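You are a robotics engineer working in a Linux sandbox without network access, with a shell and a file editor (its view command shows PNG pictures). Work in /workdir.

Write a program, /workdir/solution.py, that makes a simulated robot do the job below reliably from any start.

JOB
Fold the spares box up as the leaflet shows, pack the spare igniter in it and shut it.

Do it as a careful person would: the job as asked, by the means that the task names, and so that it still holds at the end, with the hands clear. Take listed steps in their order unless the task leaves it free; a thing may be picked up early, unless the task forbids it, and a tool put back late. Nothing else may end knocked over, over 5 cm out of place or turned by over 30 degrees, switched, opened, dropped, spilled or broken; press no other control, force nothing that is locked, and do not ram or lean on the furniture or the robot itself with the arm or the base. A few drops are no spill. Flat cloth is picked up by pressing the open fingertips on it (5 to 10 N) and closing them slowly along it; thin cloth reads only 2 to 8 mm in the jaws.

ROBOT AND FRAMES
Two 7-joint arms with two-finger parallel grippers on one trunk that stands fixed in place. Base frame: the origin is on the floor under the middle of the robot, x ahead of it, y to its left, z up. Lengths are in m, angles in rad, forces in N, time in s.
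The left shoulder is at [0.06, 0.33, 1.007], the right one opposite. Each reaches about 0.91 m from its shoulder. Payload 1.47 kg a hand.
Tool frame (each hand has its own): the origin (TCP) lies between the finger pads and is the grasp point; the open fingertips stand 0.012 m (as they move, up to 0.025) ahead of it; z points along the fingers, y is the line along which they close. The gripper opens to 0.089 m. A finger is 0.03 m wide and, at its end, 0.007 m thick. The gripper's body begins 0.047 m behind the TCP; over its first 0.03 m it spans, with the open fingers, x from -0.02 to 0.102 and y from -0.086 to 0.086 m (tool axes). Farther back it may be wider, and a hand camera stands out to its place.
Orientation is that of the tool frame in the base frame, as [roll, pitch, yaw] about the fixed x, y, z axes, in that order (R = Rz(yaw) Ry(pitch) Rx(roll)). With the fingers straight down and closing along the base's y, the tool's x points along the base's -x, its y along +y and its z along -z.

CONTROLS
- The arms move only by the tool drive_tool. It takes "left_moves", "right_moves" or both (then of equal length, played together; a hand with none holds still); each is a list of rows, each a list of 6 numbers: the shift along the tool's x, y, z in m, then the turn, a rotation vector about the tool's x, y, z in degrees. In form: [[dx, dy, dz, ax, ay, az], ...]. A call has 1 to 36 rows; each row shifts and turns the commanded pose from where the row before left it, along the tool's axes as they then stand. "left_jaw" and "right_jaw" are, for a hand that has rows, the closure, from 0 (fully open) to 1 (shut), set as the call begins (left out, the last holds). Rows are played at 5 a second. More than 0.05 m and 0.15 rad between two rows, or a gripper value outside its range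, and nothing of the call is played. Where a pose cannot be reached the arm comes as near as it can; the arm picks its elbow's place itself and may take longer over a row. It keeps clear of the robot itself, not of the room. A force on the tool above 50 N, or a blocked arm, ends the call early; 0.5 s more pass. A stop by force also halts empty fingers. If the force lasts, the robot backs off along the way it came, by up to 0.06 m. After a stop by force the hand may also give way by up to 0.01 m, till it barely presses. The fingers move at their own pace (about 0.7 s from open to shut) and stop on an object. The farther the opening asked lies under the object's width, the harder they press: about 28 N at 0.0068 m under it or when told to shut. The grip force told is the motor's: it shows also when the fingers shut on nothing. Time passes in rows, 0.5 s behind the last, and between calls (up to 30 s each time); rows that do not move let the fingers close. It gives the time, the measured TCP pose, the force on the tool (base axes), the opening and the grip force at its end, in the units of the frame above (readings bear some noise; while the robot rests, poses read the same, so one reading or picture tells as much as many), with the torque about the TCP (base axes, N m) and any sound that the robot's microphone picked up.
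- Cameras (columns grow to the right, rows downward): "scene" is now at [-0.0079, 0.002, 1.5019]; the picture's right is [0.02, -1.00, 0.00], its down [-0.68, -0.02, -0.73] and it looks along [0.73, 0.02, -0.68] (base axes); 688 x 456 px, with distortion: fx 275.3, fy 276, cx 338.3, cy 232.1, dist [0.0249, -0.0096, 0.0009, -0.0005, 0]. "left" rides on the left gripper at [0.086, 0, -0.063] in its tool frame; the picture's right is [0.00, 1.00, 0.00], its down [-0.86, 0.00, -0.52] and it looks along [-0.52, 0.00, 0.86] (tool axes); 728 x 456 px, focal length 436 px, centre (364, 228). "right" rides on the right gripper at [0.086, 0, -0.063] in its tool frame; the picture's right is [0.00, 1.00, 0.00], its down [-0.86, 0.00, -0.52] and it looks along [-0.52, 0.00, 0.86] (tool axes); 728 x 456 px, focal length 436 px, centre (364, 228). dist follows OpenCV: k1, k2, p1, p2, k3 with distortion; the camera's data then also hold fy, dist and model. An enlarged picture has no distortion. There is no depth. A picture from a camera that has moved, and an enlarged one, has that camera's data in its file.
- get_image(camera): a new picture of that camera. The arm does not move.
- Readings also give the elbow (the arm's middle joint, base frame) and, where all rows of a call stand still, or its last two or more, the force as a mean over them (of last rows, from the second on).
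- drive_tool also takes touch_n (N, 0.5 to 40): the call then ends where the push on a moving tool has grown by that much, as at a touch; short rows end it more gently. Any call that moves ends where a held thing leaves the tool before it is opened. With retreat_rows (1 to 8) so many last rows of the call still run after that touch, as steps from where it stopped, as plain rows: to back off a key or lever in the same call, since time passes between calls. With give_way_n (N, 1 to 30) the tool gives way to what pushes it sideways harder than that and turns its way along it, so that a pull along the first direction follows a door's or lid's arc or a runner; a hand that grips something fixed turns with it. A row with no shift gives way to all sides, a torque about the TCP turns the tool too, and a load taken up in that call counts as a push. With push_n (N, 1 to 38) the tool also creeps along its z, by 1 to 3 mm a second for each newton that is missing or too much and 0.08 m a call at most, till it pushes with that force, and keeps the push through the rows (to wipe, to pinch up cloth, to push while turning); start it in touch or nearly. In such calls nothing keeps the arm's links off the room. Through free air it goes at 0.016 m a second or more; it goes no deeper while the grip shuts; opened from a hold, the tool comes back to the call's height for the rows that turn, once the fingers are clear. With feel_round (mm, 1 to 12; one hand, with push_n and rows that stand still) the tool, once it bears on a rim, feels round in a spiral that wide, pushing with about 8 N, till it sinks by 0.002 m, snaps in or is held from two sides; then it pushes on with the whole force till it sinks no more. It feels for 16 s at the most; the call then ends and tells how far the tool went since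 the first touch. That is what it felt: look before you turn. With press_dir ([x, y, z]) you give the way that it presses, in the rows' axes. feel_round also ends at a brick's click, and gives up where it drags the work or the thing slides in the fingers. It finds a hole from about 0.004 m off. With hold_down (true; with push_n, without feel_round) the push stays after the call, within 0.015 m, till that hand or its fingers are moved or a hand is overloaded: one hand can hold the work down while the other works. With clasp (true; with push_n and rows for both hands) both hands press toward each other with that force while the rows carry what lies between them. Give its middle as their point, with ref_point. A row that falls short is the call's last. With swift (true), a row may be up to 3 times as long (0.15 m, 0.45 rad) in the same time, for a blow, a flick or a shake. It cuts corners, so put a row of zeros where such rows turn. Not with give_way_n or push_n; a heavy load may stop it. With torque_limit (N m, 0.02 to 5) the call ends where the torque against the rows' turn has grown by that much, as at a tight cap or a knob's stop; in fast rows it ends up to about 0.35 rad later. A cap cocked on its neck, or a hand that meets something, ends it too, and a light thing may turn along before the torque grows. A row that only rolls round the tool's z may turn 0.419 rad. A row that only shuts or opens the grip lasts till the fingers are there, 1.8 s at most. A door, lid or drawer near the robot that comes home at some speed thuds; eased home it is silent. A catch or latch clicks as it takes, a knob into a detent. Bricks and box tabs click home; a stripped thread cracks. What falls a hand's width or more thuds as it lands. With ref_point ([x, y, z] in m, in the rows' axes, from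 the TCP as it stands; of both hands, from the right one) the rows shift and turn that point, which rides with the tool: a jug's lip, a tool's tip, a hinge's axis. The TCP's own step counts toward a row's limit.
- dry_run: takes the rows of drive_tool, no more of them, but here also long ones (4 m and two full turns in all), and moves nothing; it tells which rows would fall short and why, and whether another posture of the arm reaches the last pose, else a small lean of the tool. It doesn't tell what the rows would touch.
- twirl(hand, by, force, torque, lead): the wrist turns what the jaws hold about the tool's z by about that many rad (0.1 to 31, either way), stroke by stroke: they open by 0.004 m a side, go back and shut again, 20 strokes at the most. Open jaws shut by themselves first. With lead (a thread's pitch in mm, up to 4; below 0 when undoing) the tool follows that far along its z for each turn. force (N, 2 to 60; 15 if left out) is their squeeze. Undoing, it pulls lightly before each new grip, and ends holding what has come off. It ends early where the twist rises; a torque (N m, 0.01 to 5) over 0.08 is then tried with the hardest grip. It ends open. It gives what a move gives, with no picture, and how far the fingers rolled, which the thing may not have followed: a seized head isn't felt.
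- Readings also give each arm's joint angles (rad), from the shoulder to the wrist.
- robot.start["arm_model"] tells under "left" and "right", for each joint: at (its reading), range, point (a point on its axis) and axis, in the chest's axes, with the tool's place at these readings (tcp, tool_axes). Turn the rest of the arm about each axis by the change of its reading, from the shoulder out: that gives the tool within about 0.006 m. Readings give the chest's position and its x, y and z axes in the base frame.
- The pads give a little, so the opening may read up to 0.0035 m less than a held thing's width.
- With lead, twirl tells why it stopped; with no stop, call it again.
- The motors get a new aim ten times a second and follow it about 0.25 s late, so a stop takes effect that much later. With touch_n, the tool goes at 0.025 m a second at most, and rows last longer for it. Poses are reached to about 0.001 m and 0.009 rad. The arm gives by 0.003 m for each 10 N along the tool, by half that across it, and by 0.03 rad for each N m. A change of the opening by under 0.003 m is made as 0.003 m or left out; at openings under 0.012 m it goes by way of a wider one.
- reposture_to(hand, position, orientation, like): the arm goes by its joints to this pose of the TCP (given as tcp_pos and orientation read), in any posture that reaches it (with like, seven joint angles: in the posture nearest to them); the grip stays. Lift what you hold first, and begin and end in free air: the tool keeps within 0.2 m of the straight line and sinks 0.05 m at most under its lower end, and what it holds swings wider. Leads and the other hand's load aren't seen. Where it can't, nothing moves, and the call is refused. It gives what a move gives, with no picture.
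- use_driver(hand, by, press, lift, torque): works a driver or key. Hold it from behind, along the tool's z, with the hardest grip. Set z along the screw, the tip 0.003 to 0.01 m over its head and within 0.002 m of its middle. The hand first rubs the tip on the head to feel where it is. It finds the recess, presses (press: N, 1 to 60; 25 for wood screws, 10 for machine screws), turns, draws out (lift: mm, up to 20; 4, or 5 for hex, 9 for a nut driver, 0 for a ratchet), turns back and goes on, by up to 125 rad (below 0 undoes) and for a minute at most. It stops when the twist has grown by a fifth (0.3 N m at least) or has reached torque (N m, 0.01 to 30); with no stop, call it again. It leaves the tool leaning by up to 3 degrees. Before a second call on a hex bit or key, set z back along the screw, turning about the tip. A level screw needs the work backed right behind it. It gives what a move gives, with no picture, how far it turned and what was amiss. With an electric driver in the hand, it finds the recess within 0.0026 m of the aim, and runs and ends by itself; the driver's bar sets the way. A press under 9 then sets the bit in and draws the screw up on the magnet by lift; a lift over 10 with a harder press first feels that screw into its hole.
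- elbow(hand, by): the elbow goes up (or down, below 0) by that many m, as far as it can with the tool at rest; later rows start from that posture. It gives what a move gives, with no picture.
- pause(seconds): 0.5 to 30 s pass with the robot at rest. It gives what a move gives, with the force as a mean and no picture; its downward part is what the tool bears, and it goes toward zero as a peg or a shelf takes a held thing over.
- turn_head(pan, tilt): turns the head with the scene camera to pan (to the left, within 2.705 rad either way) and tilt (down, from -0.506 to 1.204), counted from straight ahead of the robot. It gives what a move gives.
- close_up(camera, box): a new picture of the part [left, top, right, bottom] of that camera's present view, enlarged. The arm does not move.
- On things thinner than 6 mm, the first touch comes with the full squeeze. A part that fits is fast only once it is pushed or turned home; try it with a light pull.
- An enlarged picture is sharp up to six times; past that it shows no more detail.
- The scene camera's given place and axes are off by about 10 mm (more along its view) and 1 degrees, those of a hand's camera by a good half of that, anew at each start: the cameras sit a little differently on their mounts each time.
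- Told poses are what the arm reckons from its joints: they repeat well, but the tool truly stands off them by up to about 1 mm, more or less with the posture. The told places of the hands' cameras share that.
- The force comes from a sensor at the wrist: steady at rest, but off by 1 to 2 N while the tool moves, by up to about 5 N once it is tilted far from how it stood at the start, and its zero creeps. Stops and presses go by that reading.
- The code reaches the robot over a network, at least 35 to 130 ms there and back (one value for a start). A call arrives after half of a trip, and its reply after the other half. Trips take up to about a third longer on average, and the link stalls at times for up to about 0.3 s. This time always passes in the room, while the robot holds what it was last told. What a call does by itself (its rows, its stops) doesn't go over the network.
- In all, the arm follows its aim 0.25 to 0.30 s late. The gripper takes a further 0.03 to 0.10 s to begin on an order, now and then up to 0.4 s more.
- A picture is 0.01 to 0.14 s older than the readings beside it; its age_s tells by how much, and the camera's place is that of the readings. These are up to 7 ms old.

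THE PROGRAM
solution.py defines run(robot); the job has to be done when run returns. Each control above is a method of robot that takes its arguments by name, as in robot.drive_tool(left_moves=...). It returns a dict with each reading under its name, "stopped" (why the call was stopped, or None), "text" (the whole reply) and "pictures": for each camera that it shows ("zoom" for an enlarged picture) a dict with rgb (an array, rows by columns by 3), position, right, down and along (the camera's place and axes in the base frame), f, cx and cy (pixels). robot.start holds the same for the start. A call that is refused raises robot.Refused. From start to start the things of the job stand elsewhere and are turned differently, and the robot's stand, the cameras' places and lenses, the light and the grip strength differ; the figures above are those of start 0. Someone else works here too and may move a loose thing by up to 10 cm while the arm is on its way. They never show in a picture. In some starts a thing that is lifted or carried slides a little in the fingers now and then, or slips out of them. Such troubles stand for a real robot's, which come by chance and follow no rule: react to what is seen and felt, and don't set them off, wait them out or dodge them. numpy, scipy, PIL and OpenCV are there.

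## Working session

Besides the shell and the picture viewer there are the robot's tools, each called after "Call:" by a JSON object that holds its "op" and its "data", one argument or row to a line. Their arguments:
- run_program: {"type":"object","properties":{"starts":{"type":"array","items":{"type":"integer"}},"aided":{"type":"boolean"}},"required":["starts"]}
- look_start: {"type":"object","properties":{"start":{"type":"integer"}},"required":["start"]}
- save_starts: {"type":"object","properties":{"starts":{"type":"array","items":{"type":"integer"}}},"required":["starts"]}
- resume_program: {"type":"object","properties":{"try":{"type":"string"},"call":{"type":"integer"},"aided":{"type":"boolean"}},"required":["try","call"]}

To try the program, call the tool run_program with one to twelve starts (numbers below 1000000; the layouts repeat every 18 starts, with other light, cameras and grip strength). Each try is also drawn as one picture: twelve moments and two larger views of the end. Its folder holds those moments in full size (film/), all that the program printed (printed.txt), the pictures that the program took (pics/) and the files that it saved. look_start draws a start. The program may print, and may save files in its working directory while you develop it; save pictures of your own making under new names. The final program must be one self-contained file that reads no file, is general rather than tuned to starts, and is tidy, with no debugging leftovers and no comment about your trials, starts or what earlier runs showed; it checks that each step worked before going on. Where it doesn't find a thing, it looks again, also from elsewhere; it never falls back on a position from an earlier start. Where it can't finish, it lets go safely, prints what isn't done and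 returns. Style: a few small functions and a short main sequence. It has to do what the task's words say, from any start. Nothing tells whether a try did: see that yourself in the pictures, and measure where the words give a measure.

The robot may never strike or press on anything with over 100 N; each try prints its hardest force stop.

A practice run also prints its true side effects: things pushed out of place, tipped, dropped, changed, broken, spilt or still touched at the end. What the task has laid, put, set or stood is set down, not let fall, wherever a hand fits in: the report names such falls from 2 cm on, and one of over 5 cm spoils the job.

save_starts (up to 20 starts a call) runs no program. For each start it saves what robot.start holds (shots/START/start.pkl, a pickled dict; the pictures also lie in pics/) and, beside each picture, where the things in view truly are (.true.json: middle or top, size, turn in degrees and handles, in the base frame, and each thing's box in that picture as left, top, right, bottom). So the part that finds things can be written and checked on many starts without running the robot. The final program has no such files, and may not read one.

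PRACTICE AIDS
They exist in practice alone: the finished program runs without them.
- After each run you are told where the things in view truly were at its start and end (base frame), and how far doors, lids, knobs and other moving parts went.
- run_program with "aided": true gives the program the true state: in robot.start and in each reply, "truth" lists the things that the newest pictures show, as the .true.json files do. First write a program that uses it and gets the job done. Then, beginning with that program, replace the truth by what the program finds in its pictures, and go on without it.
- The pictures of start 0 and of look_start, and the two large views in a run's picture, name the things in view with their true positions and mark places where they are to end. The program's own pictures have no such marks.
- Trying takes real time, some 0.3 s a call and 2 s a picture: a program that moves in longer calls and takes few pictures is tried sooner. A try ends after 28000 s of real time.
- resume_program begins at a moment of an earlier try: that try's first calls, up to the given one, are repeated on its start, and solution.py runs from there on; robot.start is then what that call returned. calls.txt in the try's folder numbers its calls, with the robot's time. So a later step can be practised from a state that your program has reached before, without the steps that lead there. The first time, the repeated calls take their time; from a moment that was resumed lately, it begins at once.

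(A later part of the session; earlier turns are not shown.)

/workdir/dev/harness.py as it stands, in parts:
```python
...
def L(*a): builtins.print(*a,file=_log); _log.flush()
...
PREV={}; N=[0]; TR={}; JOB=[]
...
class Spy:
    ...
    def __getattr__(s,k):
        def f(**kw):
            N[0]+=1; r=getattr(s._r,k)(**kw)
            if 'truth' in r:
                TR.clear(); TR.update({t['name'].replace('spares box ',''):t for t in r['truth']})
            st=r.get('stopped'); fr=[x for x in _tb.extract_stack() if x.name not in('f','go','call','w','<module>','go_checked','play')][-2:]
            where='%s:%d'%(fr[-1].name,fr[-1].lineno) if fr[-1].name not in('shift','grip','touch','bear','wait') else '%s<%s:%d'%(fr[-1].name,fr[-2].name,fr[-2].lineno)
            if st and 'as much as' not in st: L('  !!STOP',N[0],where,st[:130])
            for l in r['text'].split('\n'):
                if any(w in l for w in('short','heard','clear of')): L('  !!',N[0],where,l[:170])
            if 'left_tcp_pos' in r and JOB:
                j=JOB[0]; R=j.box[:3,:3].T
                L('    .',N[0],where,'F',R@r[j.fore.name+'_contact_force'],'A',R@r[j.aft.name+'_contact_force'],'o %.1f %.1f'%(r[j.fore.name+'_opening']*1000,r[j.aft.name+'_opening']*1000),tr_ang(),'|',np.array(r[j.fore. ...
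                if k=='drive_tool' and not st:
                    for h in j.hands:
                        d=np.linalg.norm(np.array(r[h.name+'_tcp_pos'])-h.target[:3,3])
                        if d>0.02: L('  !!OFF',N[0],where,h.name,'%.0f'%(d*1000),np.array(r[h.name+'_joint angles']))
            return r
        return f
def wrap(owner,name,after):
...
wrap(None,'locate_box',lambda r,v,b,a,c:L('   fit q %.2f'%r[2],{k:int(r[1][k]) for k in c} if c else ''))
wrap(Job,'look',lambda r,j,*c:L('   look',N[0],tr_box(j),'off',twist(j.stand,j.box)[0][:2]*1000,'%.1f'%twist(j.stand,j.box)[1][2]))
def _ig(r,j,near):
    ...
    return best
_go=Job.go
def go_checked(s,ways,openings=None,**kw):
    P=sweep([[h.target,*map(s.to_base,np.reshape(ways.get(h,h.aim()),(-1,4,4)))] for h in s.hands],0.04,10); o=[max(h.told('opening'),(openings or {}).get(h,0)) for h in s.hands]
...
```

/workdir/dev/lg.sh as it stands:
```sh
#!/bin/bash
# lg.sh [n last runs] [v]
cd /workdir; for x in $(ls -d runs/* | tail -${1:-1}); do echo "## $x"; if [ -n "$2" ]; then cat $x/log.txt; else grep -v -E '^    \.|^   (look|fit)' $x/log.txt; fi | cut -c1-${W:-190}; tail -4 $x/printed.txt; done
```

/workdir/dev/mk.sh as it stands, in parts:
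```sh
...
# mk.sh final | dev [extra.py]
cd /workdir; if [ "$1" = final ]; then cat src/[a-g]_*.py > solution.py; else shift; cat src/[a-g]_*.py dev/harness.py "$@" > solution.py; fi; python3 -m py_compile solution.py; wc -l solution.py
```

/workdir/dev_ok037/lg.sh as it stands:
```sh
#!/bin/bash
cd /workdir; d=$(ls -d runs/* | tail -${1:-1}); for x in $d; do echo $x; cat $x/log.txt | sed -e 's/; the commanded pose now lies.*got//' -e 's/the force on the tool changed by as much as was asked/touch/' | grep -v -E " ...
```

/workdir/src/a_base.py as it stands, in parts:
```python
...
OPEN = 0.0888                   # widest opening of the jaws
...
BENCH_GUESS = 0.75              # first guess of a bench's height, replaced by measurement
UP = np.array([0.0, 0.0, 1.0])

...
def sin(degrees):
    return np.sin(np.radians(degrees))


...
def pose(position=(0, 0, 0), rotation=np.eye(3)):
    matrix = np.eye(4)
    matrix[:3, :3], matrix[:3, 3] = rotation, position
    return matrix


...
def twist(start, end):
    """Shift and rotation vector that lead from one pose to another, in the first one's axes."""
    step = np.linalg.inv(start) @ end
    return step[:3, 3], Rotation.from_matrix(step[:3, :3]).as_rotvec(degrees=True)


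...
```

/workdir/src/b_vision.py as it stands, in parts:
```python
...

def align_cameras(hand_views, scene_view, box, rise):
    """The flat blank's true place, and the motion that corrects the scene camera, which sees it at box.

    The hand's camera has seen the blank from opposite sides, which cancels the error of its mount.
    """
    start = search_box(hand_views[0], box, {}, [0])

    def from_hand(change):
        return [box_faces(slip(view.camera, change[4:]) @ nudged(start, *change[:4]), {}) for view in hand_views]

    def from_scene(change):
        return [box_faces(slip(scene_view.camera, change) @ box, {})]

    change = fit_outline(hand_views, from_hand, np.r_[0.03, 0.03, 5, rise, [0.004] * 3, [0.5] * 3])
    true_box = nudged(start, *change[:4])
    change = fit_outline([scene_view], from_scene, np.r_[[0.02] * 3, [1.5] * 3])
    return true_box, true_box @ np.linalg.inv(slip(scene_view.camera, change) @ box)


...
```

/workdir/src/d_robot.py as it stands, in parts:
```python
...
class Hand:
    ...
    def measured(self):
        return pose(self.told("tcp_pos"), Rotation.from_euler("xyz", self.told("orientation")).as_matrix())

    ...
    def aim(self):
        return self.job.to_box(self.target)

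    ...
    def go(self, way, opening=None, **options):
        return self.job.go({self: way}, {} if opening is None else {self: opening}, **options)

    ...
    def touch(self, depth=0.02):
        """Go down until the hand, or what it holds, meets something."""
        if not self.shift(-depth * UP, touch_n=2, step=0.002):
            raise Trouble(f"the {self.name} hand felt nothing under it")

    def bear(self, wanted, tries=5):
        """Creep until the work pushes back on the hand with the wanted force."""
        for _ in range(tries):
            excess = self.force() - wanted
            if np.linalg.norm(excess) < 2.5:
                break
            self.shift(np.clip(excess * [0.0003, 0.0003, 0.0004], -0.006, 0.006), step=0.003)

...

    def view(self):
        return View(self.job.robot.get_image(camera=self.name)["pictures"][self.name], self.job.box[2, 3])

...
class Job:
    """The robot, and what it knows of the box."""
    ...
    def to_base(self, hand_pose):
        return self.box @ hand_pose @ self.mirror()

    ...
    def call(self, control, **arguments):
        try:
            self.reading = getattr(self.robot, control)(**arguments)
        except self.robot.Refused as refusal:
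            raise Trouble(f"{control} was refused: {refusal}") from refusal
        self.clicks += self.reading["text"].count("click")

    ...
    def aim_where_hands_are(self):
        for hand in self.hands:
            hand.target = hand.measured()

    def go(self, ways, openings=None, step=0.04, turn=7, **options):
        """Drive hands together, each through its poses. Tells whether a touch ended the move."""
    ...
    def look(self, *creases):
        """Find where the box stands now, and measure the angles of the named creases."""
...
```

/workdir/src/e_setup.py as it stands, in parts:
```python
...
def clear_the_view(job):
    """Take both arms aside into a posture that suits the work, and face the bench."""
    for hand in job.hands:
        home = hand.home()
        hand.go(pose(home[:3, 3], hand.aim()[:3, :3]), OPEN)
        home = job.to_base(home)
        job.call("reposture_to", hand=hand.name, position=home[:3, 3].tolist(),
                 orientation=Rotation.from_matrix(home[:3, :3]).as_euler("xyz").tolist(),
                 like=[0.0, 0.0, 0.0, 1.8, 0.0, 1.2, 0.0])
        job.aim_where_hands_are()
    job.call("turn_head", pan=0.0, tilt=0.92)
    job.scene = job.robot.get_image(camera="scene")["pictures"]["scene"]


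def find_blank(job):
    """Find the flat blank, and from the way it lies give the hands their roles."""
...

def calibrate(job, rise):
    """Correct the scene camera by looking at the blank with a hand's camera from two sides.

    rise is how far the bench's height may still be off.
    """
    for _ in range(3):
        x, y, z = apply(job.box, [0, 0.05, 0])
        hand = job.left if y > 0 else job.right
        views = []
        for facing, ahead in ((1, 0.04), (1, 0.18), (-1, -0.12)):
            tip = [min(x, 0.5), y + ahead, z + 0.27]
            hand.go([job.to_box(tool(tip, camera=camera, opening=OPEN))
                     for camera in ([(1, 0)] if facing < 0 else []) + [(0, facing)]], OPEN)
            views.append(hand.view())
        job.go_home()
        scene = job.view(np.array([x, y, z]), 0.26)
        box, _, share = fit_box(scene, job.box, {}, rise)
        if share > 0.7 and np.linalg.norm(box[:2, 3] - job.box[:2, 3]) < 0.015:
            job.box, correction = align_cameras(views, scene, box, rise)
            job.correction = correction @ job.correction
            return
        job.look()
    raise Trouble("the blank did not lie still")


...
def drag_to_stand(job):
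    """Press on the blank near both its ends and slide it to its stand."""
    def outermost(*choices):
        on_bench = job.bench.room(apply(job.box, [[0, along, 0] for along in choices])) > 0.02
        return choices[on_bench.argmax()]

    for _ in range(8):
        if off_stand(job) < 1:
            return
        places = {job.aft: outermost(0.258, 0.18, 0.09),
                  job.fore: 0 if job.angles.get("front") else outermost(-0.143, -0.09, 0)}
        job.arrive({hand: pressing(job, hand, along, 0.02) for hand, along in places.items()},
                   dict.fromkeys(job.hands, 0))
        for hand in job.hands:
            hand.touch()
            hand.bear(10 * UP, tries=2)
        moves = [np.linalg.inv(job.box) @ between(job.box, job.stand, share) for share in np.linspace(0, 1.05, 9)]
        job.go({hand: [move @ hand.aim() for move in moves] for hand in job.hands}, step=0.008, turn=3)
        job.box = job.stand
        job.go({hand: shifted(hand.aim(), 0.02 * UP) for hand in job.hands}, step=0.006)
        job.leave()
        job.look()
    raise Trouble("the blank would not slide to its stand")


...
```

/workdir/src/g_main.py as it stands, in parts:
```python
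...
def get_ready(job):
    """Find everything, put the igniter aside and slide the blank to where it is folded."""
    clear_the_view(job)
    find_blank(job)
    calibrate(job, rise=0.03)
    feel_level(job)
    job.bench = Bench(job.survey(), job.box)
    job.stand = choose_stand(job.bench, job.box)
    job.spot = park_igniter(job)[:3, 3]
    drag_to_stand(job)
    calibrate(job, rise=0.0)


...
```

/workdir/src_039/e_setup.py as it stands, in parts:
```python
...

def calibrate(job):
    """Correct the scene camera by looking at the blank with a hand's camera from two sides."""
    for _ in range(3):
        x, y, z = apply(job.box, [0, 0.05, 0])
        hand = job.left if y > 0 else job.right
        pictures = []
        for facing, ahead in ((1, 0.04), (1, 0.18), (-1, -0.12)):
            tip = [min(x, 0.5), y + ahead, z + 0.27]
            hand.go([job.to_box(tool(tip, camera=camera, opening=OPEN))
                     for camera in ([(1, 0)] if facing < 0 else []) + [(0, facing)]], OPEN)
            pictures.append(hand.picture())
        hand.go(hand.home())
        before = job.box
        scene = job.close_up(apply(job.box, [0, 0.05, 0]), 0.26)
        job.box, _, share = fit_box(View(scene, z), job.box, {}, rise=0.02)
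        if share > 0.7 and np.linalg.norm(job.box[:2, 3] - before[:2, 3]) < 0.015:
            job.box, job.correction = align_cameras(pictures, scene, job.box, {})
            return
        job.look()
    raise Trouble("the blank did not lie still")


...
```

```bash
cd /workdir && python3 - <<'EOF'
def sub(f,a,b,n=1):
    s=open(f).read(); assert s.count(a)>=1,(f,a); open(f,'w').write(s.replace(a,b) if n==0 else s.replace(a,b,n))
f='src/b_vision.py'
sub(f,'def align_cameras(hand_views, scene_view, box, rise):','def align_cameras(hand_views, scene_view, box):')
sub(f,'np.r_[0.03, 0.03, 5, rise, [0.004] * 3','np.r_[0.03, 0.03, 5, 0.03, [0.004] * 3')
f='src/e_setup.py'
sub(f,'''def calibrate(job, rise):
    """Correct the scene camera by looking at the blank with a hand's camera from two sides.

    rise is how far the bench's height may still be off.
    """
''','''def calibrate(job):
    """Correct the scene camera by looking at the blank with a hand's camera from two sides."""
''')
sub(f,'''job.box, {}, rise)
        if share > 0.7 and np.linalg.norm(box[:2, 3] - job.box[:2, 3]) < 0.015:
            job.box, correction = align_cameras(views, scene, box, rise)
            job.correction = correction @ job.correction
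            return
        job.look()
''','''job.box, {}, rise=0.03)
        if share > 0.5 and np.linalg.norm(box[:2, 3] - job.box[:2, 3]) < 0.015:
            job.box, job.correction = align_cameras(views, scene, box)
            return
        find_blank(job)
''')
sub(f,'''            hand.touch()
            hand.bear(10 * UP, tries=2)
''','''            hand.touch()
        for hand in job.hands:
            hand.bear(11 * UP, tries=3)
''')
sub(f,'''    for hand in job.hands:
        home = hand.home()
        hand.go(pose(home[:3, 3], hand.aim()[:3, :3]), OPEN)
        home = job.to_base(home)
        job.call("reposture_to", hand=hand.name, position=home[:3, 3].tolist(),
                 orientation=Rotation.from_matrix(home[:3, :3]).as_euler("xyz").tolist(),
                 like=[0.0, 0.0, 0.0, 1.8, 0.0, 1.2, 0.0])
        job.aim_where_hands_are()
''','''    for hand in job.hands:
        hand.go(pose(hand.home()[:3, 3], hand.aim()[:3, :3]), OPEN)
        hand.untwist()
''')
sub('src/d_robot.py','''    def view(self):
''','''    def untwist(self):
        """From near its home, bring the arm there with the elbow up and the wrist straight."""
        home = self.job.to_base(self.home())
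        self.job.call("reposture_to", hand=self.name, position=home[:3, 3].tolist(), like=POSTURE,
                      orientation=Rotation.from_matrix(home[:3, :3]).as_euler("xyz").tolist())
        self.target = self.measured()

    def view(self):
''')
sub('src/a_base.py','UP = np.array','POSTURE = [0.0, 0.0, 0.0, 1.8, 0.0, 1.2, 0.0]\nUP = np.array')
sub('src/g_main.py','    calibrate(job, rise=0.03)\n','    calibrate(job)\n')
sub('src/g_main.py','    calibrate(job, rise=0.0)\n','')
f='dev/harness.py'; s=open(f).read()
a=s.index("                if k=='drive_tool' and not st:"); b=s.index("            return r\n        return f")
s=s[:a]+'''                for h in j.hands:
                    q=np.array(r[h.name+'_joint angles']); bad=q[5]<0.1 or abs(q[1]*np.sin(q[2]))>0.8 or abs(q[6])>2.9 or abs(q[0])>2.9 or abs(q[2])>2.9 or abs(q[4])>2.9
                    if bad and not PREV.get(h.name): L('  !!POSTURE',N[0],where,'fore' if h is j.fore else 'aft',q)
                    PREV[h.name]=bad
'''+s[b:]
s=s.replace("'off',twist(j.stand,j.box)[0][:2]*1000,'%.1f'%twist(j.stand,j.box)[1][2]))","*(('off',twist(j.stand,j.box)[0][:2]*1000,'%.1f'%twist(j.stand,j.box)[1][2]) if j.bench else ())))")
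s=s.replace("_go=Job.go\n","""def _off(r,j,*a):
    for h in j.hands:
        d=np.linalg.norm(h.measured()[:3,3]-h.target[:3,3])
        if d>0.02: L('  !!OFF',N[0],h.name,'%.0f'%(d*1000))
wrap(Job,'play',_off)
_go=Job.go
""")
open(f,'w').write(s)
EOF
dev/mk.sh dev
```

```text
1288 solution.py
```

Call:
{"op": "run_program", "data": {
  "starts": [2,11,12,4],
  "aided": true
}}

```text
start 2: the program ran to its end; ended at 97 s after 54 calls; force stops 1, the hardest at 50 N; side effects: none; picture: runs/041_start2/film.png
truly, at the start (base frame, m): spares box middle [0.428, -0.006, 0.741], turned -55.0 degrees; spare igniter middle [0.444, -0.241, 0.756], turned -78.0 degrees; spares box inside top [0.43, -0.005, 0.743], turned -55.0 degrees; spares box left back ear middle [0.439, 0.136, 0.741], turned to 0.0 degrees (shut 90.0, open 0.0); spares box left lid wing middle [0.518, 0.178, 0.741], turned to 0.0 degrees (shut 90.0, open 0.0); spares box left side middle [0.365, 0.085, 0.741], turned to 0.0 degrees (shut 90.0, open 0.0); spares box back wall middle [0.503, 0.046, 0.741], turned to -0.0 degrees (shut 90.0, open 0.0); spares box lid middle [0.573, 0.094, 0.741], turned to -0.0 degrees (shut 90.0, open 0.0); spares box right front ear middle [0.415, -0.15, 0.741], turned to -0.0 degrees (shut 90.0, open 0.0); spares box left front ear middle [0.289, 0.032, 0.741], turned to -0.0 degrees (shut 90.0, open 0.0); spares box lid flap middle [0.639, 0.141, 0.741], turned to 0.0 degrees (shut 90.0, open 0.0); spares box right side middle [0.491, -0.097, 0.741], turned to 0.0 degrees (shut 90.0, open 0.0); spares box front wall middle [0.354, -0.058, 0.741], turned to -0.0 degrees (shut 90.0, open 0.0); spares box right back ear middle [0.565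, -0.045, 0.741], turned to 0.0 degrees (shut 90.0, open 0.0); spares box right lid wing middle [0.632, 0.014, 0.741], turned to 0.0 degrees (shut 90.0, open 0.0); spares box inner wall middle [0.309, -0.089, 0.741], turned to -0.0 degrees (shut 90.0, open 0.0)
truly, at the end (base frame, m): spares box middle [0.403, -0.002, 0.742], turned -21.0 degrees; spare igniter middle [0.436, -0.301, 0.756], turned 180.0 degrees; spares box inside top [0.404, -0.001, 0.743], turned -21.0 degrees; spares box left lid wing middle [0.373, 0.201, 0.742], turned to 0.3 degrees (shut 90.0, open 0.0); spares box lid flap middle [0.494, 0.238, 0.742], turned to 0.0 degrees (shut 90.0, open 0.0); spares box lid middle [0.466, 0.162, 0.742], turned to -0.0 degrees (shut 90.0, open 0.0); spares box inner wall middle [0.352, -0.138, 0.741], turned to 0.1 degrees (shut 90.0, open 0.0); spares box left back ear middle [0.332, 0.121, 0.742], turned to 0.0 degrees (shut 90.0, open 0.0); spares box wall top middle [0.361, -0.113, 0.742], turned to -0.1 degrees (shut 90.0, open 0.0)
truly, parts that move: spares box left back ear turns from 90 (shut) to 0 (open) degrees: 0 at the start, 0 to 0 on the way, 0 at the end; spares box left lid wing turns from 90 (shut) to 0 (open) degrees: 0 at the start, 0 to 0.3 on the way, 0.3 at the end; spares box left side turns from 90 (shut) to 0 (open) degrees: 0 at the start, 0 to 0 on the way, 0 at the end; spares box back wall turns from 90 (shut) to 0 (open) degrees: -0 at the start, -0 to -0 on the way, 0 at the end; spares box lid turns from 90 (shut) to 0 (open) degrees: -0 at the start, -0 to -0 on the way, -0 at the end; spares box right front ear turns from 90 (shut) to 0 (open) degrees: -0 at the start, -0 to -0 on the way, 0 at the end; spares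 box left front ear turns from 90 (shut) to 0 (open) degrees: -0 at the start, -0 to -0 on the way, 0 at the end; spares box lid flap turns from 90 (shut) to 0 (open) degrees: 0 at the start, 0 to 0 on the way, 0 at the end
Stopped because stopped in row 32 (right hand): the force on the tool passed its limit at 50 N (the readings are from after the stop); the commanded pose is now the measured one. Not done: fold the near side up; fold the far side up; fold the near back ear in; fold the far back ear in; fold the near front ear in; fold the far front ear in; roll the front wall over the ears; seat the tabs in their slots; fold the back wall up; fold the wings and the flap in; pack the igniter; shut the lid.

start 11: the program ran to its end; ended at 774 s after 361 calls; force stops 0; side effects: none; picture: runs/041_start11/film.png
truly, at the start (base frame, m): spares box middle [0.449, 0.187, 0.741], turned 171.0 degrees; spare igniter middle [0.648, -0.221, 0.756], turned -129.0 degrees; spares box inside top [0.449, 0.185, 0.743], turned 171.0 degrees; spares box left front ear middle [0.573, 0.26, 0.741], turned to -0.0 degrees (shut 90.0, open 0.0); spares box inner wall middle [0.473, 0.33, 0.741], turned to -0.0 degrees (shut 90.0, open 0.0); spares box wall top middle [0.468, 0.304, 0.741], turned to -0.0 degrees (shut 90.0, open 0.0); spares box front wall middle [0.464, 0.277, 0.741], turned to -0.0 degrees (shut 90.0, open 0.0); spares box left side middle [0.558, 0.169, 0.741], turned to -0.0 degrees (shut 90.0, open 0.0); leaflet middle [0.752, 0.132, 0.873], turned -108.0 degrees; spares box right front ear middle [0.355, 0.296, 0.741], turned to -0.0 degrees (shut 90.0, open 0.0); spares box left back ear middle [0.544, 0.08, 0.741],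 turned to 0.0 degrees (shut 90.0, open 0.0); spares box right side middle [0.34, 0.205, 0.741], turned to -0.0 degrees (shut 90.0, open 0.0); spares box back wall middle [0.434, 0.097, 0.741], turned to -0.0 degrees (shut 90.0, open 0.0); spares box right back ear middle [0.326, 0.116, 0.741], turned to 0.0 degrees (shut 90.0, open 0.0); spares box left lid wing middle [0.519, -0.006, 0.741], turned to 0.0 degrees (shut 90.0, open 0.0); spares box lid middle [0.421, 0.013, 0.741], turned to -0.0 degrees (shut 90.0, open 0.0)
truly, at the end (base frame, m): spares box middle [0.425, -0.088, 0.741], turned -180.0 degrees; spares box right back ear middle [0.366, -0.151, 0.766], turned to 89.5 degrees (shut 90.0, open 0.0); spares box back wall middle [0.425, -0.155, 0.766], turned to 87.4 degrees (shut 90.0, open 0.0); spares box left back ear middle [0.485, -0.151, 0.766], turned to 89.5 degrees (shut 90.0, open 0.0); spares box lid middle [0.425, -0.095, 0.79], turned to 92.3 degrees (shut 90.0, open 0.0); spares box right lid wing middle [0.344, -0.092, 0.772], turned to 92.9 degrees (shut 90.0, open 0.0)
truly, parts that move: spares box left front ear turns from 90 (shut) to 0 (open) degrees: -0 at the start, -12.5 to 142.9 on the way, 89.6 at the end; spares box inner wall turns from 90 (shut) to 0 (open) degrees: -0 at the start, -0 to 109 on the way, 98.1 at the end; spares box wall top turns from 90 (shut) to 0 (open) degrees: -0 at the start, -0.1 to 89.3 on the way, 80.9 at the end; spares box front wall turns from 90 (shut) to 0 (open) degrees: -0 at the start, -0 to 90.6 on the way, 89.5 at the end; spares box left side turns from 90 (shut) to 0 (open) degrees: -0 at the start, -0 to 140.5 on the way, 89.2 at the end; spares box right front ear turns from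 90 (shut) to 0 (open) degrees: -0 at the start, -10.7 to 145.7 on the way, 89.6 at the end; spares box left back ear turns from 90 (shut) to 0 (open) degrees: 0 at the start, -12.5 to 143.4 on the way, 89.5 at the end; spares box right side turns from 90 (shut) to 0 (open) degrees: -0 at the start, -0 to 139.7 on the way, 89.2 at the end

start 12: the program ran to its end; ended at 694 s after 335 calls; force stops 0; side effects: none; picture: runs/041_start12/film.png
truly, at the start (base frame, m): spares box middle [0.568, 0.255, 0.741], turned -15.0 degrees; spare igniter middle [0.706, -0.016, 0.756], turned -33.0 degrees; spares box inside top [0.568, 0.256, 0.743], turned -15.0 degrees; scrap tray middle [0.62, -0.7, 0.757], turned -90.0 degrees; spares box left side middle [0.461, 0.283, 0.741], turned to 0.0 degrees (shut 90.0, open 0.0); spares box left front ear middle [0.437, 0.193, 0.741], turned to -0.0 degrees (shut 90.0, open 0.0); spares box left back ear middle [0.484, 0.37, 0.741], turned to 0.0 degrees (shut 90.0, open 0.0); spares box front wall middle [0.544, 0.167, 0.741], turned to -0.0 degrees (shut 90.0, open 0.0); spares box wall top middle [0.537, 0.14, 0.741], turned to -0.0 degrees (shut 90.0, open 0.0); spares box inner wall middle [0.531, 0.114, 0.741], turned to 0.0 degrees (shut 90.0, open 0.0); spares box back wall middle [0.591, 0.342, 0.741], turned to -0.0 degrees (shut 90.0, open 0.0); spares box left lid wing middle [0.517, 0.453, 0.741], turned to 0.0 degrees (shut 90.0, open 0.0); spares box lid middle [0.613, 0.425, 0.741], turned to -0.0 degrees (shut 90.0, open 0.0)
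truly, at the end (base frame, m): spares box middle [0.416, 0.12, 0.741], turned -3.0 degrees; spares box inside top [0.417, 0.121, 0.743], turned -3.0 degrees; spares box left back ear middle [0.36, 0.186, 0.766], turned to 89.4 degrees (shut 90.0, open 0.0); spares box back wall middle [0.42, 0.187, 0.766], turned to 87.3 degrees (shut 90.0, open 0.0); spares box right back ear middle [0.479, 0.18, 0.766], turned to 89.4 degrees (shut 90.0, open 0.0); spares box lid middle [0.417, 0.127, 0.79], turned to 92.0 degrees (shut 90.0, open 0.0); spares box left lid wing middle [0.335, 0.128, 0.772], turned to 91.9 degrees (shut 90.0, open 0.0); spares box left side middle [0.33, 0.124, 0.766], turned to 89.1 degrees (shut 90.0, open 0.0); spares box right lid wing middle [0.498, 0.12, 0.772], turned to 90.8 degrees (shut 90.0, open 0.0); scrap tray middle [0.62, -0.7, 0.757], turned -90.0 degrees
truly, parts that move: spares box left side turns from 90 (shut) to 0 (open) degrees: 0 at the start, 0 to 141.3 on the way, 89.1 at the end; spares box left front ear turns from 90 (shut) to 0 (open) degrees: -0 at the start, -14 to 145.2 on the way, 89.6 at the end; spares box left back ear turns from 90 (shut) to 0 (open) degrees: 0 at the start, -14 to 145.3 on the way, 89.4 at the end; spares box front wall turns from 90 (shut) to 0 (open) degrees: -0 at the start, -0 to 90.6 on the way, 89.4 at the end; spares box wall top turns from 90 (shut) to 0 (open) degrees: -0 at the start, -0.2 to 98.3 on the way, 86.3 at the end; spares box inner wall turns from 90 (shut) to 0 (open) degrees: 0 at the start, -0.7 to 109.7 on the way, 92.9 at the end; spares box back wall turns from 90 (shut) to 0 (open) degrees: -0 at the start, -0.1 to 90.5 on the way, 87.3 at the end; spares box left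 lid wing turns from 90 (shut) to 0 (open) degrees: 0 at the start, 0 to 155 on the way, 91.9 at the end

start 4: the program ran to its end; ended at 119 s after 63 calls; force stops 1, the hardest at 50 N; side effects: none; picture: runs/041_start4/film.png
truly, at the start (base frame, m): spares box middle [0.537, 0.276, 0.741], turned -21.0 degrees; spare igniter middle [0.544, -0.068, 0.756], turned 88.0 degrees; spares box inside top [0.537, 0.278, 0.743], turned -21.0 degrees; spares box left back ear middle [0.465, 0.4, 0.741], turned to 0.0 degrees (shut 90.0, open 0.0); spares box left lid wing middle [0.507, 0.479, 0.741], turned to 0.0 degrees (shut 90.0, open 0.0); spares box left side middle [0.433, 0.315, 0.741], turned to 0.0 degrees (shut 90.0, open 0.0); spares box lid middle [0.599, 0.441, 0.741], turned to -0.0 degrees (shut 90.0, open 0.0); spares box back wall middle [0.569, 0.361, 0.741], turned to -0.0 degrees (shut 90.0, open 0.0); spares box lid flap middle [0.628, 0.517, 0.741], turned to 0.0 degrees (shut 90.0, open 0.0); spares box left front ear middle [0.401, 0.229, 0.741], turned to -0.0 degrees (shut 90.0, open 0.0); spares box inner wall middle [0.485, 0.14, 0.741], turned to 0.0 degrees (shut 90.0, open 0.0); spares box right lid wing middle [0.694, 0.408, 0.741], turned to 0.0 degrees (shut 90.0, open 0.0); spares box wall top middle [0.495, 0.166, 0.741], turned to -0.0 degrees (shut 90.0, open 0.0); spares box right front ear middle [0.607, 0.15, 0.741], turned to -0.0 degrees (shut 90.0, open 0.0); spares box right back ear middle [0.672, 0.321, 0.741], turned to 0.0 degrees (shut 90.0, open 0.0); spares box front wall middle [0.505, 0.191, 0.741], turned to -0.0 degrees (shut 90.0, open 0.0)
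truly, at the end (base frame, m): spares box middle [0.517, 0.182, 0.742], turned -12.0 degrees; spare igniter middle [0.489, -0.25, 0.756], turned 0.0 degrees; spares box inside top [0.517, 0.184, 0.743], turned -12.0 degrees; spares box left lid wing middle [0.455, 0.378, 0.742], turned to 0.2 degrees (shut 90.0, open 0.0); spares box left back ear middle [0.427, 0.293, 0.742], turned to 0.0 degrees (shut 90.0, open 0.0); spares box lid flap middle [0.569, 0.434, 0.742], turned to 0.1 degrees (shut 90.0, open 0.0); spares box lid middle [0.552, 0.355, 0.742], turned to 0.0 degrees (shut 90.0, open 0.0); spares box back wall middle [0.535, 0.271, 0.741], turned to 0.0 degrees (shut 90.0, open 0.0); spares box left side middle [0.408, 0.205, 0.742], turned to 0.0 degrees (shut 90.0, open 0.0); spares box right lid wing middle [0.651, 0.337, 0.742], turned to 0.1 degrees (shut 90.0, open 0.0); spares box left front ear middle [0.39, 0.114, 0.742], turned to 0.0 degrees (shut 90.0, open 0.0)
truly, parts that move: spares box left back ear turns from 90 (shut) to 0 (open) degrees: 0 at the start, 0 to 0 on the way, 0 at the end; spares box left lid wing turns from 90 (shut) to 0 (open) degrees: 0 at the start, 0 to 0.2 on the way, 0.2 at the end; spares box left side turns from 90 (shut) to 0 (open) degrees: 0 at the start, 0 to 0 on the way, 0 at the end; spares box lid turns from 90 (shut) to 0 (open) degrees: -0 at the start, -0 to 0.1 on the way, 0 at the end; spares box back wall turns from 90 (shut) to 0 (open) degrees: -0 at the start, -0 to -0 on the way, 0 at the end; spares box lid flap turns from 90 (shut) to 0 (open) degrees: 0 at the start, 0 to 0.1 on the way, 0.1 at the end; spares box left front ear turns from 90 (shut) to 0 (open) degrees: -0 at the start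, -0 to -0 on the way, 0 at the end; spares box inner wall turns from 90 (shut) to 0 (open) degrees: 0 at the start, 0 to 0.1 on the way, -0 at the end
Stopped because stopped in row 24 (right hand): the force on the tool passed its limit at 50 N (the readings are from after the stop); the commanded pose is now the measured one. Not done: fold the near side up; fold the far side up; fold the near back ear in; fold the far back ear in; fold the near front ear in; fold the far front ear in; roll the front wall over the ears; seat the tabs in their slots; fold the back wall up; fold the wings and the flap in; pack the igniter; shut the lid.
```

```bash
cd /workdir && dev/lg.sh 4 | grep -v -E "pick_igniter None|== (clear|find_b|calib)|  igniter|carry_ign" | cut -c1-150; grep -A1 "drag_to_stand:" runs/041*/log.txt | grep -v "^--" | cut -c1-140 | head -0
```

```text
## runs/041_start11
  !!POSTURE 1 clear_the_view:661 aft [ 1.1 -1.2 -0.9  2.2 -0.8  1.8 -2.7]
== feel_level call 23 t 47 err [-1.4  1.5 -0.2] -0.5 [448.6 188.5 740.6] q
  !!TROUBLE 42 pick_igniter the fingers did not get round the igniter
  !!POSTURE 49 pick_igniter:760 fore [-1.9 -1.   2.2  1.1  0.8  1.4  0.4]
== park_igniter call 61 t 113 err [-1.4  1.5 -0.2] -0.5 [448.6 188.5 740.6] q
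== drag_to_stand call 90 t 161 err [ 0.   1.5 -0.2] -0.1 [431.  -91.5 740.6] q
  !!POSTURE 91 arrive:605 fore [-0.7 -1.   1.4  2.3  1.   1.2  1.8]
  !!STOP 107 pry_up:847 stopped in row 5 (left hand): the held thing left the tool; the commanded pose is now the measured one
== fold_side(-1, 'near side') call 117 t 224 err [-0.7  0.6  0.8] 0.3 [432.3 -92.4 740.6] q
== fold_side(1, 'far side') call 143 t 283 err [-1.9  0.8 -0.2] 0.3 [431.1 -91.2 740.6] q
  !!POSTURE 147 fold_ear:903 fore [-0.9 -0.9  1.8  2.3  1.6  0.8  1.4]
== fold_ear(-1, 1) call 156 t 316 err [-0.9  0.6 -0.2] 0.4 [430.1 -91.4 740.6] q
  !!POSTURE 159 arrive:609 fore [-1.7 -0.9  2.   1.7  1.3  1.2  1.5]
== fold_ear(1, 1) call 169 t 349 err [-1.3  1.4 -0.2] 0.3 [429.7 -90.6 740.6] q
== fold_ear(-1, -1) call 182 t 382 err [-0.9  1.  -0.2] 0.3 [428.1 -91.  740.6] q
  !!POSTURE 185 arrive:609 fore [-1.7 -0.9  2.   1.8  1.2  1.2  1.4]
== fold_ear(1, -1) call 195 t 415 err [-0.8  0.8 -0.2] -0.0 [427.2 -91.2 740.6] q
== roll_front() call 239 t 492 err [-1.8  1.   0.8] -0.0 [425.2 -93.  740.6] q
  !! 247 shift<bear:476 heard: click, click
== seat_tabs() call 254 t 521 err [-1.3  1.2 -0.2] 0.1 [425.7 -93.8 740.6] q
== crease_back() call 268 t 557 err [-1.   1.1  0.8] 0.3 [426.  -92.9 740.6] q
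  !!POSTURE 281 fold_wing:1021 fore [-2.1 -1.1  2.2  1.2  1.7  1.5 -0.1]
== fold_wings_and_flap() call 295 t 659 err [-1.1  1.3  0.8] -0.5 [422.9 -91.7 740.6] q
  !!TROUBLE 304 pick_igniter the fingers did not get round the igniter
  !!TROUBLE 318 pick_igniter the fingers did not get round the igniter
== pack_igniter() call 337 t 716 err [-0.6  0.9  0.8] -0.6 [423.4 -92.1 740.6] q
== shut_lid() call 359 t 771 err [-1.2  1.5  0.8] -0.0 [423.8 -86.5 740.6] q
END 361 
## runs/041_start12
  !!POSTURE 1 clear_the_view:661 aft [ 0.8 -0.9 -0.8  2.3 -0.6  1.6 -2.9]
== feel_level call 23 t 41 err [-1.2 -1.5 -0.2] -0.2 [566.8 253.5 740.6] q
== park_igniter call 38 t 66 err [-1.2 -1.5 -0.2] -0.2 [566.8 253.5 740.6] q
== drag_to_stand call 83 t 133 err [-2.6 -0.8 -0.2] -0.3 [427.4 120.2 740.6] q
  !!POSTURE 86 arrive:609 fore [ 0.5  0.5  0.6  2.1 -0.6  0.6  3.1]
  !!STOP 102 pry_up:847 stopped in row 5 (right hand): the held thing left the tool; the commanded pose is now the measured one
  !!POSTURE 104 pry_up:849 fore [ 0.7  0.5  0.3  2.1 -0.4  0.6  2.9]
== fold_side(-1, 'near side') call 114 t 197 err [-2.9 -1.1  0.8] -0.4 [431.1 120.9 740.6] q
== fold_side(1, 'far side') call 142 t 255 err [-2.7 -0.8 -0.2] -0.6 [430.3 120.2 740.6] q
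  !!POSTURE 146 fold_ear:903 fore [ 0.5  0.4  0.5  2.4 -0.1  0.1  2.5]
== fold_ear(-1, 1) call 155 t 285 err [-2.3 -0.4  0.8] 0.1 [427.7 119.6 740.6] q
== fold_ear(1, 1) call 168 t 315 err [-2.4 -0.1 -0.2] 0.1 [424.6 119.9 740.6] q
== fold_ear(-1, -1) call 181 t 347 err [-2.9 -0.1 -0.2] -0.1 [422.1 119.9 740.6] q
== fold_ear(1, -1) call 194 t 379 err [-2.7 -0.8 -0.2] -0.4 [419.3 121.2 740.6] q
  !!STOP 220 roll_front:949 stopped in row 3 (right hand): the held thing left the tool; the commanded pose is now the measured one
== roll_front() call 238 t 452 err [-2.3  0.2  0.8] -0.4 [418.7 124.2 740.6] q
  !! 242 shift<touch:467 heard: click, click
== seat_tabs() call 254 t 480 err [-2.8 -0.2 -0.2] -0.5 [418.2 123.8 740.6] q
== crease_back() call 268 t 516 err [-3.  -0.2  0.8] -0.9 [418.  123.8 740.6] q
  !!POSTURE 275 fold_wing:1021 fore [ 1.4  0.3 -0.2  2.   3.   0.1 -1.6]
  !!POSTURE 280 fold_wing:1027 fore [ 1.6  0.3 -0.4  2.1  2.8  0.1 -1.3]
== fold_wings_and_flap() call 295 t 611 err [-2.4  0.2  0.8] -0.5 [414.6 124.2 740.6] q
== pack_igniter() call 311 t 638 err [-2.4  0.1  0.8] -0.4 [414.6 124.1 740.6] q
  !!POSTURE 330 go_home:600 fore [ 1.  -1.1 -0.9  2.3 -0.8  1.7  0.4]
== shut_lid() call 333 t 692 err [-2.1 -0.   0.8] 0.1 [413.9 120.  740.6] q
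END 335 
## runs/041_start2
  !!POSTURE 1 clear_the_view:661 aft [ 0.7 -0.9 -0.8  2.3 -0.6  1.5 -3. ]
== feel_level call 23 t 43 err [-0.4 -0.2 -0.4] -0.0 [427.6  -6.2 740.4] q
== park_igniter call 38 t 68 err [-0.4 -0.2 -0.4] -0.0 [427.6  -6.2 740.4] q
  !!POSTURE 39 arrive:605 aft [-0.5  1.   1.2  1.5 -0.9  1.3 -0.1]
  !!STOP 50 drag_to_stand:741 stopped in row 32 (right hand): the force on the tool passed its limit at 50 N (the readings are from after the stop); t
  !!TROUBLE 50 drag_to_stand stopped in row 32 (right hand): the force on the tool passed its limit at 50 N (the readings are from after the stop); th
  !!POSTURE 54 go_home:600 aft [-2.2  1.1  2.3  2.3 -0.7  1.7  0.3]
END 54 
Stopped because stopped in row 32 (right hand): the force on the tool passed its limit at 50 N (the readings are from after the stop); the commanded p
## runs/041_start4
  !!POSTURE 3 clear_the_view:661 fore [ 0.6 -0.8 -0.7  2.3 -0.5  1.5 -3.1]
== feel_level call 23 t 44 err [ 0.8  2.1 -0.4] 0.4 [537.8 278.1 740.4] q
  !!TROUBLE 29 pick_igniter the fingers did not get round the igniter
== park_igniter call 47 t 87 err [ 0.8  2.1 -0.4] 0.4 [537.8 278.1 740.4] q
  !!STOP 59 drag_to_stand:741 stopped in row 24 (right hand): the force on the tool passed its limit at 50 N (the readings are from after the stop); t
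  !!TROUBLE 59 drag_to_stand stopped in row 24 (right hand): the force on the tool passed its limit at 50 N (the readings are from after the stop); th
END 63 
Stopped because stopped in row 24 (right hand): the force on the tool passed its limit at 50 N (the readings are from after the stop); the commanded p
```

```bash
cd /workdir && sed -n '/== park/,/TROUBLE/p' runs/041_start2/log.txt | cut -c1-170;  sed -n '/== park/,/TROUBLE/p' runs/041_start4/log.txt | tail -6| cut -c1-170; echo; grep -h -B6 "TROUBLE.*igniter" runs/041_start{4,11}/log.txt | cut -c1-150; grep -h -E "look .* off" runs/041_start1{1,2}/log.txt | awk '$2<92' | cut -c1-100
```

```text
== park_igniter call 38 t 68 err [-0.4 -0.2 -0.4] -0.0 [427.6  -6.2 740.4] q
    . 39 arrive:605 F [ 0.  -0.3 -0.2] A [ 0.1 -0.2  0.4] o 0.0 0.0  | [ 0.1 -0.3  0.6  2.6  0.3  0.8  1.5] [-0.5  1.   1.2  1.5 -0.9  1.3 -0.1]
  !!POSTURE 39 arrive:605 aft [-0.5  1.   1.2  1.5 -0.9  1.3 -0.1]
   fit q 0.98 
   look 40 err [-0.2 -0.2 -0.4] -0.1 off [48.5 -1.8] -55.3
    . 41 arrive:609 F [-0.  -0.2 -0.1] A [ 0.3 -0.1  0.4] o 0.0 0.0  | [ 0.  -0.   0.7  2.7  0.   0.5  1.7] [-0.5  1.1  1.1  1.5 -1.   1.2 -0.1]
    . 42 shift<touch:467 F [ 0.1 -0.2 -0.1] A [ 0.6 -0.3  0.5] o 0.0 0.0  | [ 0.  -0.   0.7  2.7  0.   0.5  1.7] [-0.5  1.1  1.1  1.6 -1.   1.1 -0.1]
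    . 43 shift<touch:467 F [ 0.2 -0.3  0.3] A [ 0.2 -0.2  0.3] o 0.0 0.0  | [ 0.   0.1  0.7  2.7 -0.1  0.4  1.8] [-0.5  1.1  1.1  1.6 -1.   1.1 -0.1]
    . 44 shift<bear:476 F [ 0.2 -0.1 -0.2] A [-2.2 -1.3  6.7] o 0.0 0.0  | [ 0.   0.1  0.7  2.7 -0.1  0.4  1.8] [-0.4  1.1  1.1  1.6 -1.   1.1 -0.1]
    . 45 shift<bear:476 F [ 0.1 -0.2 -0.1] A [-1.7 -1.4  9. ] o 0.0 0.0  | [ 0.   0.1  0.7  2.7 -0.1  0.4  1.8] [-0.5  1.1  1.1  1.6 -1.   1.1 -0.1]
    . 46 shift<bear:476 F [ 0.1 -0.1 -0.2] A [-0.1  0.4  8.6] o 0.0 0.0  | [ 0.   0.1  0.7  2.7 -0.1  0.4  1.8] [-0.5  1.1  1.1  1.6 -1.   1.1 -0.1]
    . 47 shift<bear:476 F [ 1.  -5.4 13.1] A [0.4 0.8 8.1] o 0.0 0.0  | [ 0.   0.1  0.7  2.7 -0.1  0.4  1.8] [-0.5  1.1  1.1  1.6 -1.   1.1 -0.1]
    . 48 shift<bear:476 F [ 0.4 -2.1  8.9] A [0.1 0.4 8.4] o 0.0 0.0  | [ 0.   0.1  0.7  2.7 -0.1  0.4  1.8] [-0.5  1.1  1.1  1.6 -1.   1.1 -0.1]
    . 49 shift<bear:476 F [-1.4 -2.5 11.2] A [0.4 0.6 8.2] o 0.0 0.0  | [ 0.   0.1  0.7  2.7 -0.1  0.4  1.8] [-0.5  1.1  1.1  1.6 -1.   1.1 -0.1]
  !!STOP 50 drag_to_stand:741 stopped in row 32 (right hand): the force on the tool passed its limit at 50 N (the readings are from after the stop); the command
    . 50 drag_to_stand:741 F [ 0.4 -0.5  1.3] A [-0.3  0.1  1.3] o 0.0 0.0  | [-0.1  0.1  0.6  2.7 -0.1  0.4  0.8] [-1.1  0.6  1.3  2.4 -1.   0.7  0.7]
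  !!TROUBLE 50 drag_to_stand stopped in row 32 (right hand): the force on the tool passed its limit at 50 N (the readings are from after the stop); the commanded pose is 
    . 56 shift<bear:476 F [-0.9 -3.   6.1] A [-1.  -0.5  8.1] o 0.0 0.0  | [ 0.6  0.8  0.3  1.4 -0.3  0.9  1.4] [-0.4  0.7  0.1  1.7 -0.1  0.8 -0.6]
    . 57 shift<bear:476 F [-0.7 -2.5  8.2] A [-0.9 -0.4  7.9] o 0.0 0.0  | [ 0.6  0.8  0.3  1.4 -0.3  0.9  1.4] [-0.4  0.7  0.1  1.7 -0.1  0.8 -0.6]
    . 58 shift<bear:476 F [-1.1 -3.4  9.7] A [-0.9 -0.4  8. ] o 0.0 0.0  | [ 0.6  0.8  0.3  1.4 -0.3  0.9  1.4] [-0.4  0.7  0.1  1.7 -0.1  0.8 -0.6]
  !!STOP 59 drag_to_stand:741 stopped in row 24 (right hand): the force on the tool passed its limit at 50 N (the readings are from after the stop); the command
    . 59 drag_to_stand:741 F [-0.4 -1.4  1.7] A [-0.5  0.7  1. ] o 0.0 0.0  | [ 0.4  0.6  0.3  1.9 -0.3  0.7  1. ] [-0.3  0.4  0.1  2.1 -0.1  0.6 -0.3]
  !!TROUBLE 59 drag_to_stand stopped in row 24 (right hand): the force on the tool passed its limit at 50 N (the readings are from after the stop); the commanded pose is 

== feel_level call 23 t 44 err [ 0.8  2.1 -0.4] 0.4 [537.8 278.1 740.4] q
   igniter 25 [545.1 -66.6] err [1.1 1.4] -0
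    . 26 pick_igniter:760 F [0.  0.  0.2] A [-0.1  0.2  0. ] o 70.9 0.0  | [ 0.3  0.4  0.3  1.8 -0.1  0.9 -1. ] [-0.5 -0.5  0.1  2.4  0.1  1.3 -0.5]
   igniter 27 [545.3 -66.6] err [1.3 1.4] -1
    . 28 pick_igniter:765 F [ 0.1 -0.1  0. ] A [0. 0. 0.] o 70.9 0.0  | [ 0.3  0.5  0.2  1.9 -0.2  0.8 -0.9] [-0.5 -0.5  0.1  2.4  0.1  1.3 -0.5]
    . 29 pick_igniter:766 F [0.  0.  0.8] A [-0.1  0.1  0.1] o 71.3 0.0  | [ 0.3  0.5  0.2  1.9 -0.2  0.7 -0.9] [-0.5 -0.5  0.1  2.4  0.1  1.3 -0.5]
  !!TROUBLE 29 pick_igniter the fingers did not get round the igniter
--
    . 37 go_home:600 F [ 0.4  0.  -0.1] A [ 0.6 -0.5  0.3] o 88.9 58.5  | [-0.7 -0.5  0.3  2.3  0.1  1.3 -0.5] [ 0.  -0.6 -0.4  2.4 -0.2  1.3 -0.2]
   igniter 38 [ 520.1 -160.7] err [-2.9 -0.7] 0
    . 39 pick_igniter:760 F [0.2 0.2 0.1] A [-0.1  0.  -0.1] o 70.7 58.5  | [ 0.4  1.   0.8  1.1 -0.6  1.3  1.1] [ 0.  -0.6 -0.4  2.4 -0.2  1.3 -0.2]
   igniter 40 [ 520.  -160.7] err [-3.  -0.7] 0
    . 41 pick_igniter:765 F [ 0.4 -0.2  0.4] A [-0.1  0.1  0.1] o 70.7 58.5  | [ 0.4  1.   0.7  1.2 -0.7  1.2  1.1] [ 0.  -0.6 -0.4  2.4 -0.2  1.3 -0.
    . 42 pick_igniter:766 F [-0.1 -0.4  1. ] A [-0.  -0.1  0. ] o 71.2 58.5  | [ 0.4  1.   0.7  1.2 -0.7  1.2  1.1] [ 0.  -0.6 -0.4  2.4 -0.2  1.3 -0.
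  !!TROUBLE 42 pick_igniter the fingers did not get round the igniter
--
    . 299 go_home:600 F [0.2 0.9 0.3] A [-0.5 -0.  -0.4] o 0.0 43.9  | [-1.4 -0.7  0.7  2.3  0.5  1.4 -0.9] [-0.4 -0.5  0.   2.3  0.   1.3 -0.4]
   igniter 300 [577.6 413.4] err [-0.4  2.4] 1
    . 301 pick_igniter:760 F [0.1 0.7 0. ] A [-0.2 -0.4 -0.1] o 70.7 43.9  | [-2.3 -0.6  2.   1.9  0.6  1.  -0.5] [-0.4 -0.5  0.   2.3  0.   1.3 -0.4]
   igniter 302 [576.1 411.8] err [-1.9  0.8] 2
    . 303 pick_igniter:765 F [-0.   0.6 -0.1] A [-0.2 -0.3 -0.2] o 70.7 43.9  | [-2.4 -0.7  2.1  2.   0.7  0.9 -0.6] [-0.4 -0.5  0.   2.3  0.   1.3 -0
    . 304 pick_igniter:766 F [ 0.1  0.4 -0.2] A [-0.5 -0.3  0. ] o 70.7 43.9  | [-2.4 -0.7  2.2  2.   0.8  0.9 -0.6] [-0.4 -0.5  0.   2.3  0.   1.3 -0
  !!TROUBLE 304 pick_igniter the fingers did not get round the igniter
--
    . 313 go_home:600 F [ 0.1  0.8 -0.5] A [-0.2 -0.5 -0.2] o 70.7 43.9  | [-1.3 -0.7  0.7  2.3  0.4  1.4 -0.8] [-0.4 -0.5  0.   2.4  0.   1.3 -0.4]
   igniter 314 [575.9 410.2] err [-1.1  2.2] -0
    . 315 pick_igniter:760 F [-0.2  0.3 -0.2] A [ 0.  -0.2  0. ] o 70.7 43.9  | [-2.3 -0.5  2.1  1.9  0.5  1.  -0.6] [-0.4 -0.5  0.   2.4  0.   1.3 -0
   igniter 316 [574.9 409.6] err [-2.1  1.6] 1
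    . 317 pick_igniter:765 F [0.5 0.7 0. ] A [ 0.  -0.3 -0.2] o 70.7 43.9  | [-2.4 -0.6  2.2  2.   0.7  0.9 -0.6] [-0.4 -0.5  0.   2.4  0.   1.3 -0.4]
    . 318 pick_igniter:766 F [0.1 0.7 0.2] A [-0.1 -0.4 -0.1] o 70.7 43.9  | [-2.5 -0.7  2.2  2.   0.7  0.8 -0.6] [-0.4 -0.5  0.   2.4  0.   1.3 -0.4]
  !!TROUBLE 318 pick_igniter the fingers did not get round the igniter
   look 63 err [-0.7  1.8 -0.2] -0.4 off [  19.8 -284.3] 9.2
   look 76 err [-0.8  0.7 -0.2] 0.1 off [ 11.8 -38.2] -1.3
   look 78 err [-0.9  1.  -0.2] 0.1 off [ 11.6 -38.5] -1.4
   look 90 err [ 0.   1.5 -0.2] -0.1 off [ 2.7 -3.9] -0.1
   look 40 err [-1.2 -1.1 -0.2] -0.1 off [138.8 135.5] -14.8
   look 53 err [-2.1 -0.1 -0.2] -0.3 off [32.6 29.7] 0.0
   look 55 err [-1.8 -0.4 -0.2] -0.4 off [32.9 29.5] -0.0
   look 68 err [-2.5 -0.6 -0.2] -0.4 off [6.3 6.1] -0.0
   look 70 err [-2.2 -0.3 -0.2] -0.3 off [6.7 6.4] 0.0
   look 83 err [-2.6 -0.8 -0.2] -0.3 off [0.3 0.8] 0.1
   look 85 err [-2.3 -1.4 -0.2] -0.4 off [0.6 0.3] -0.1
```

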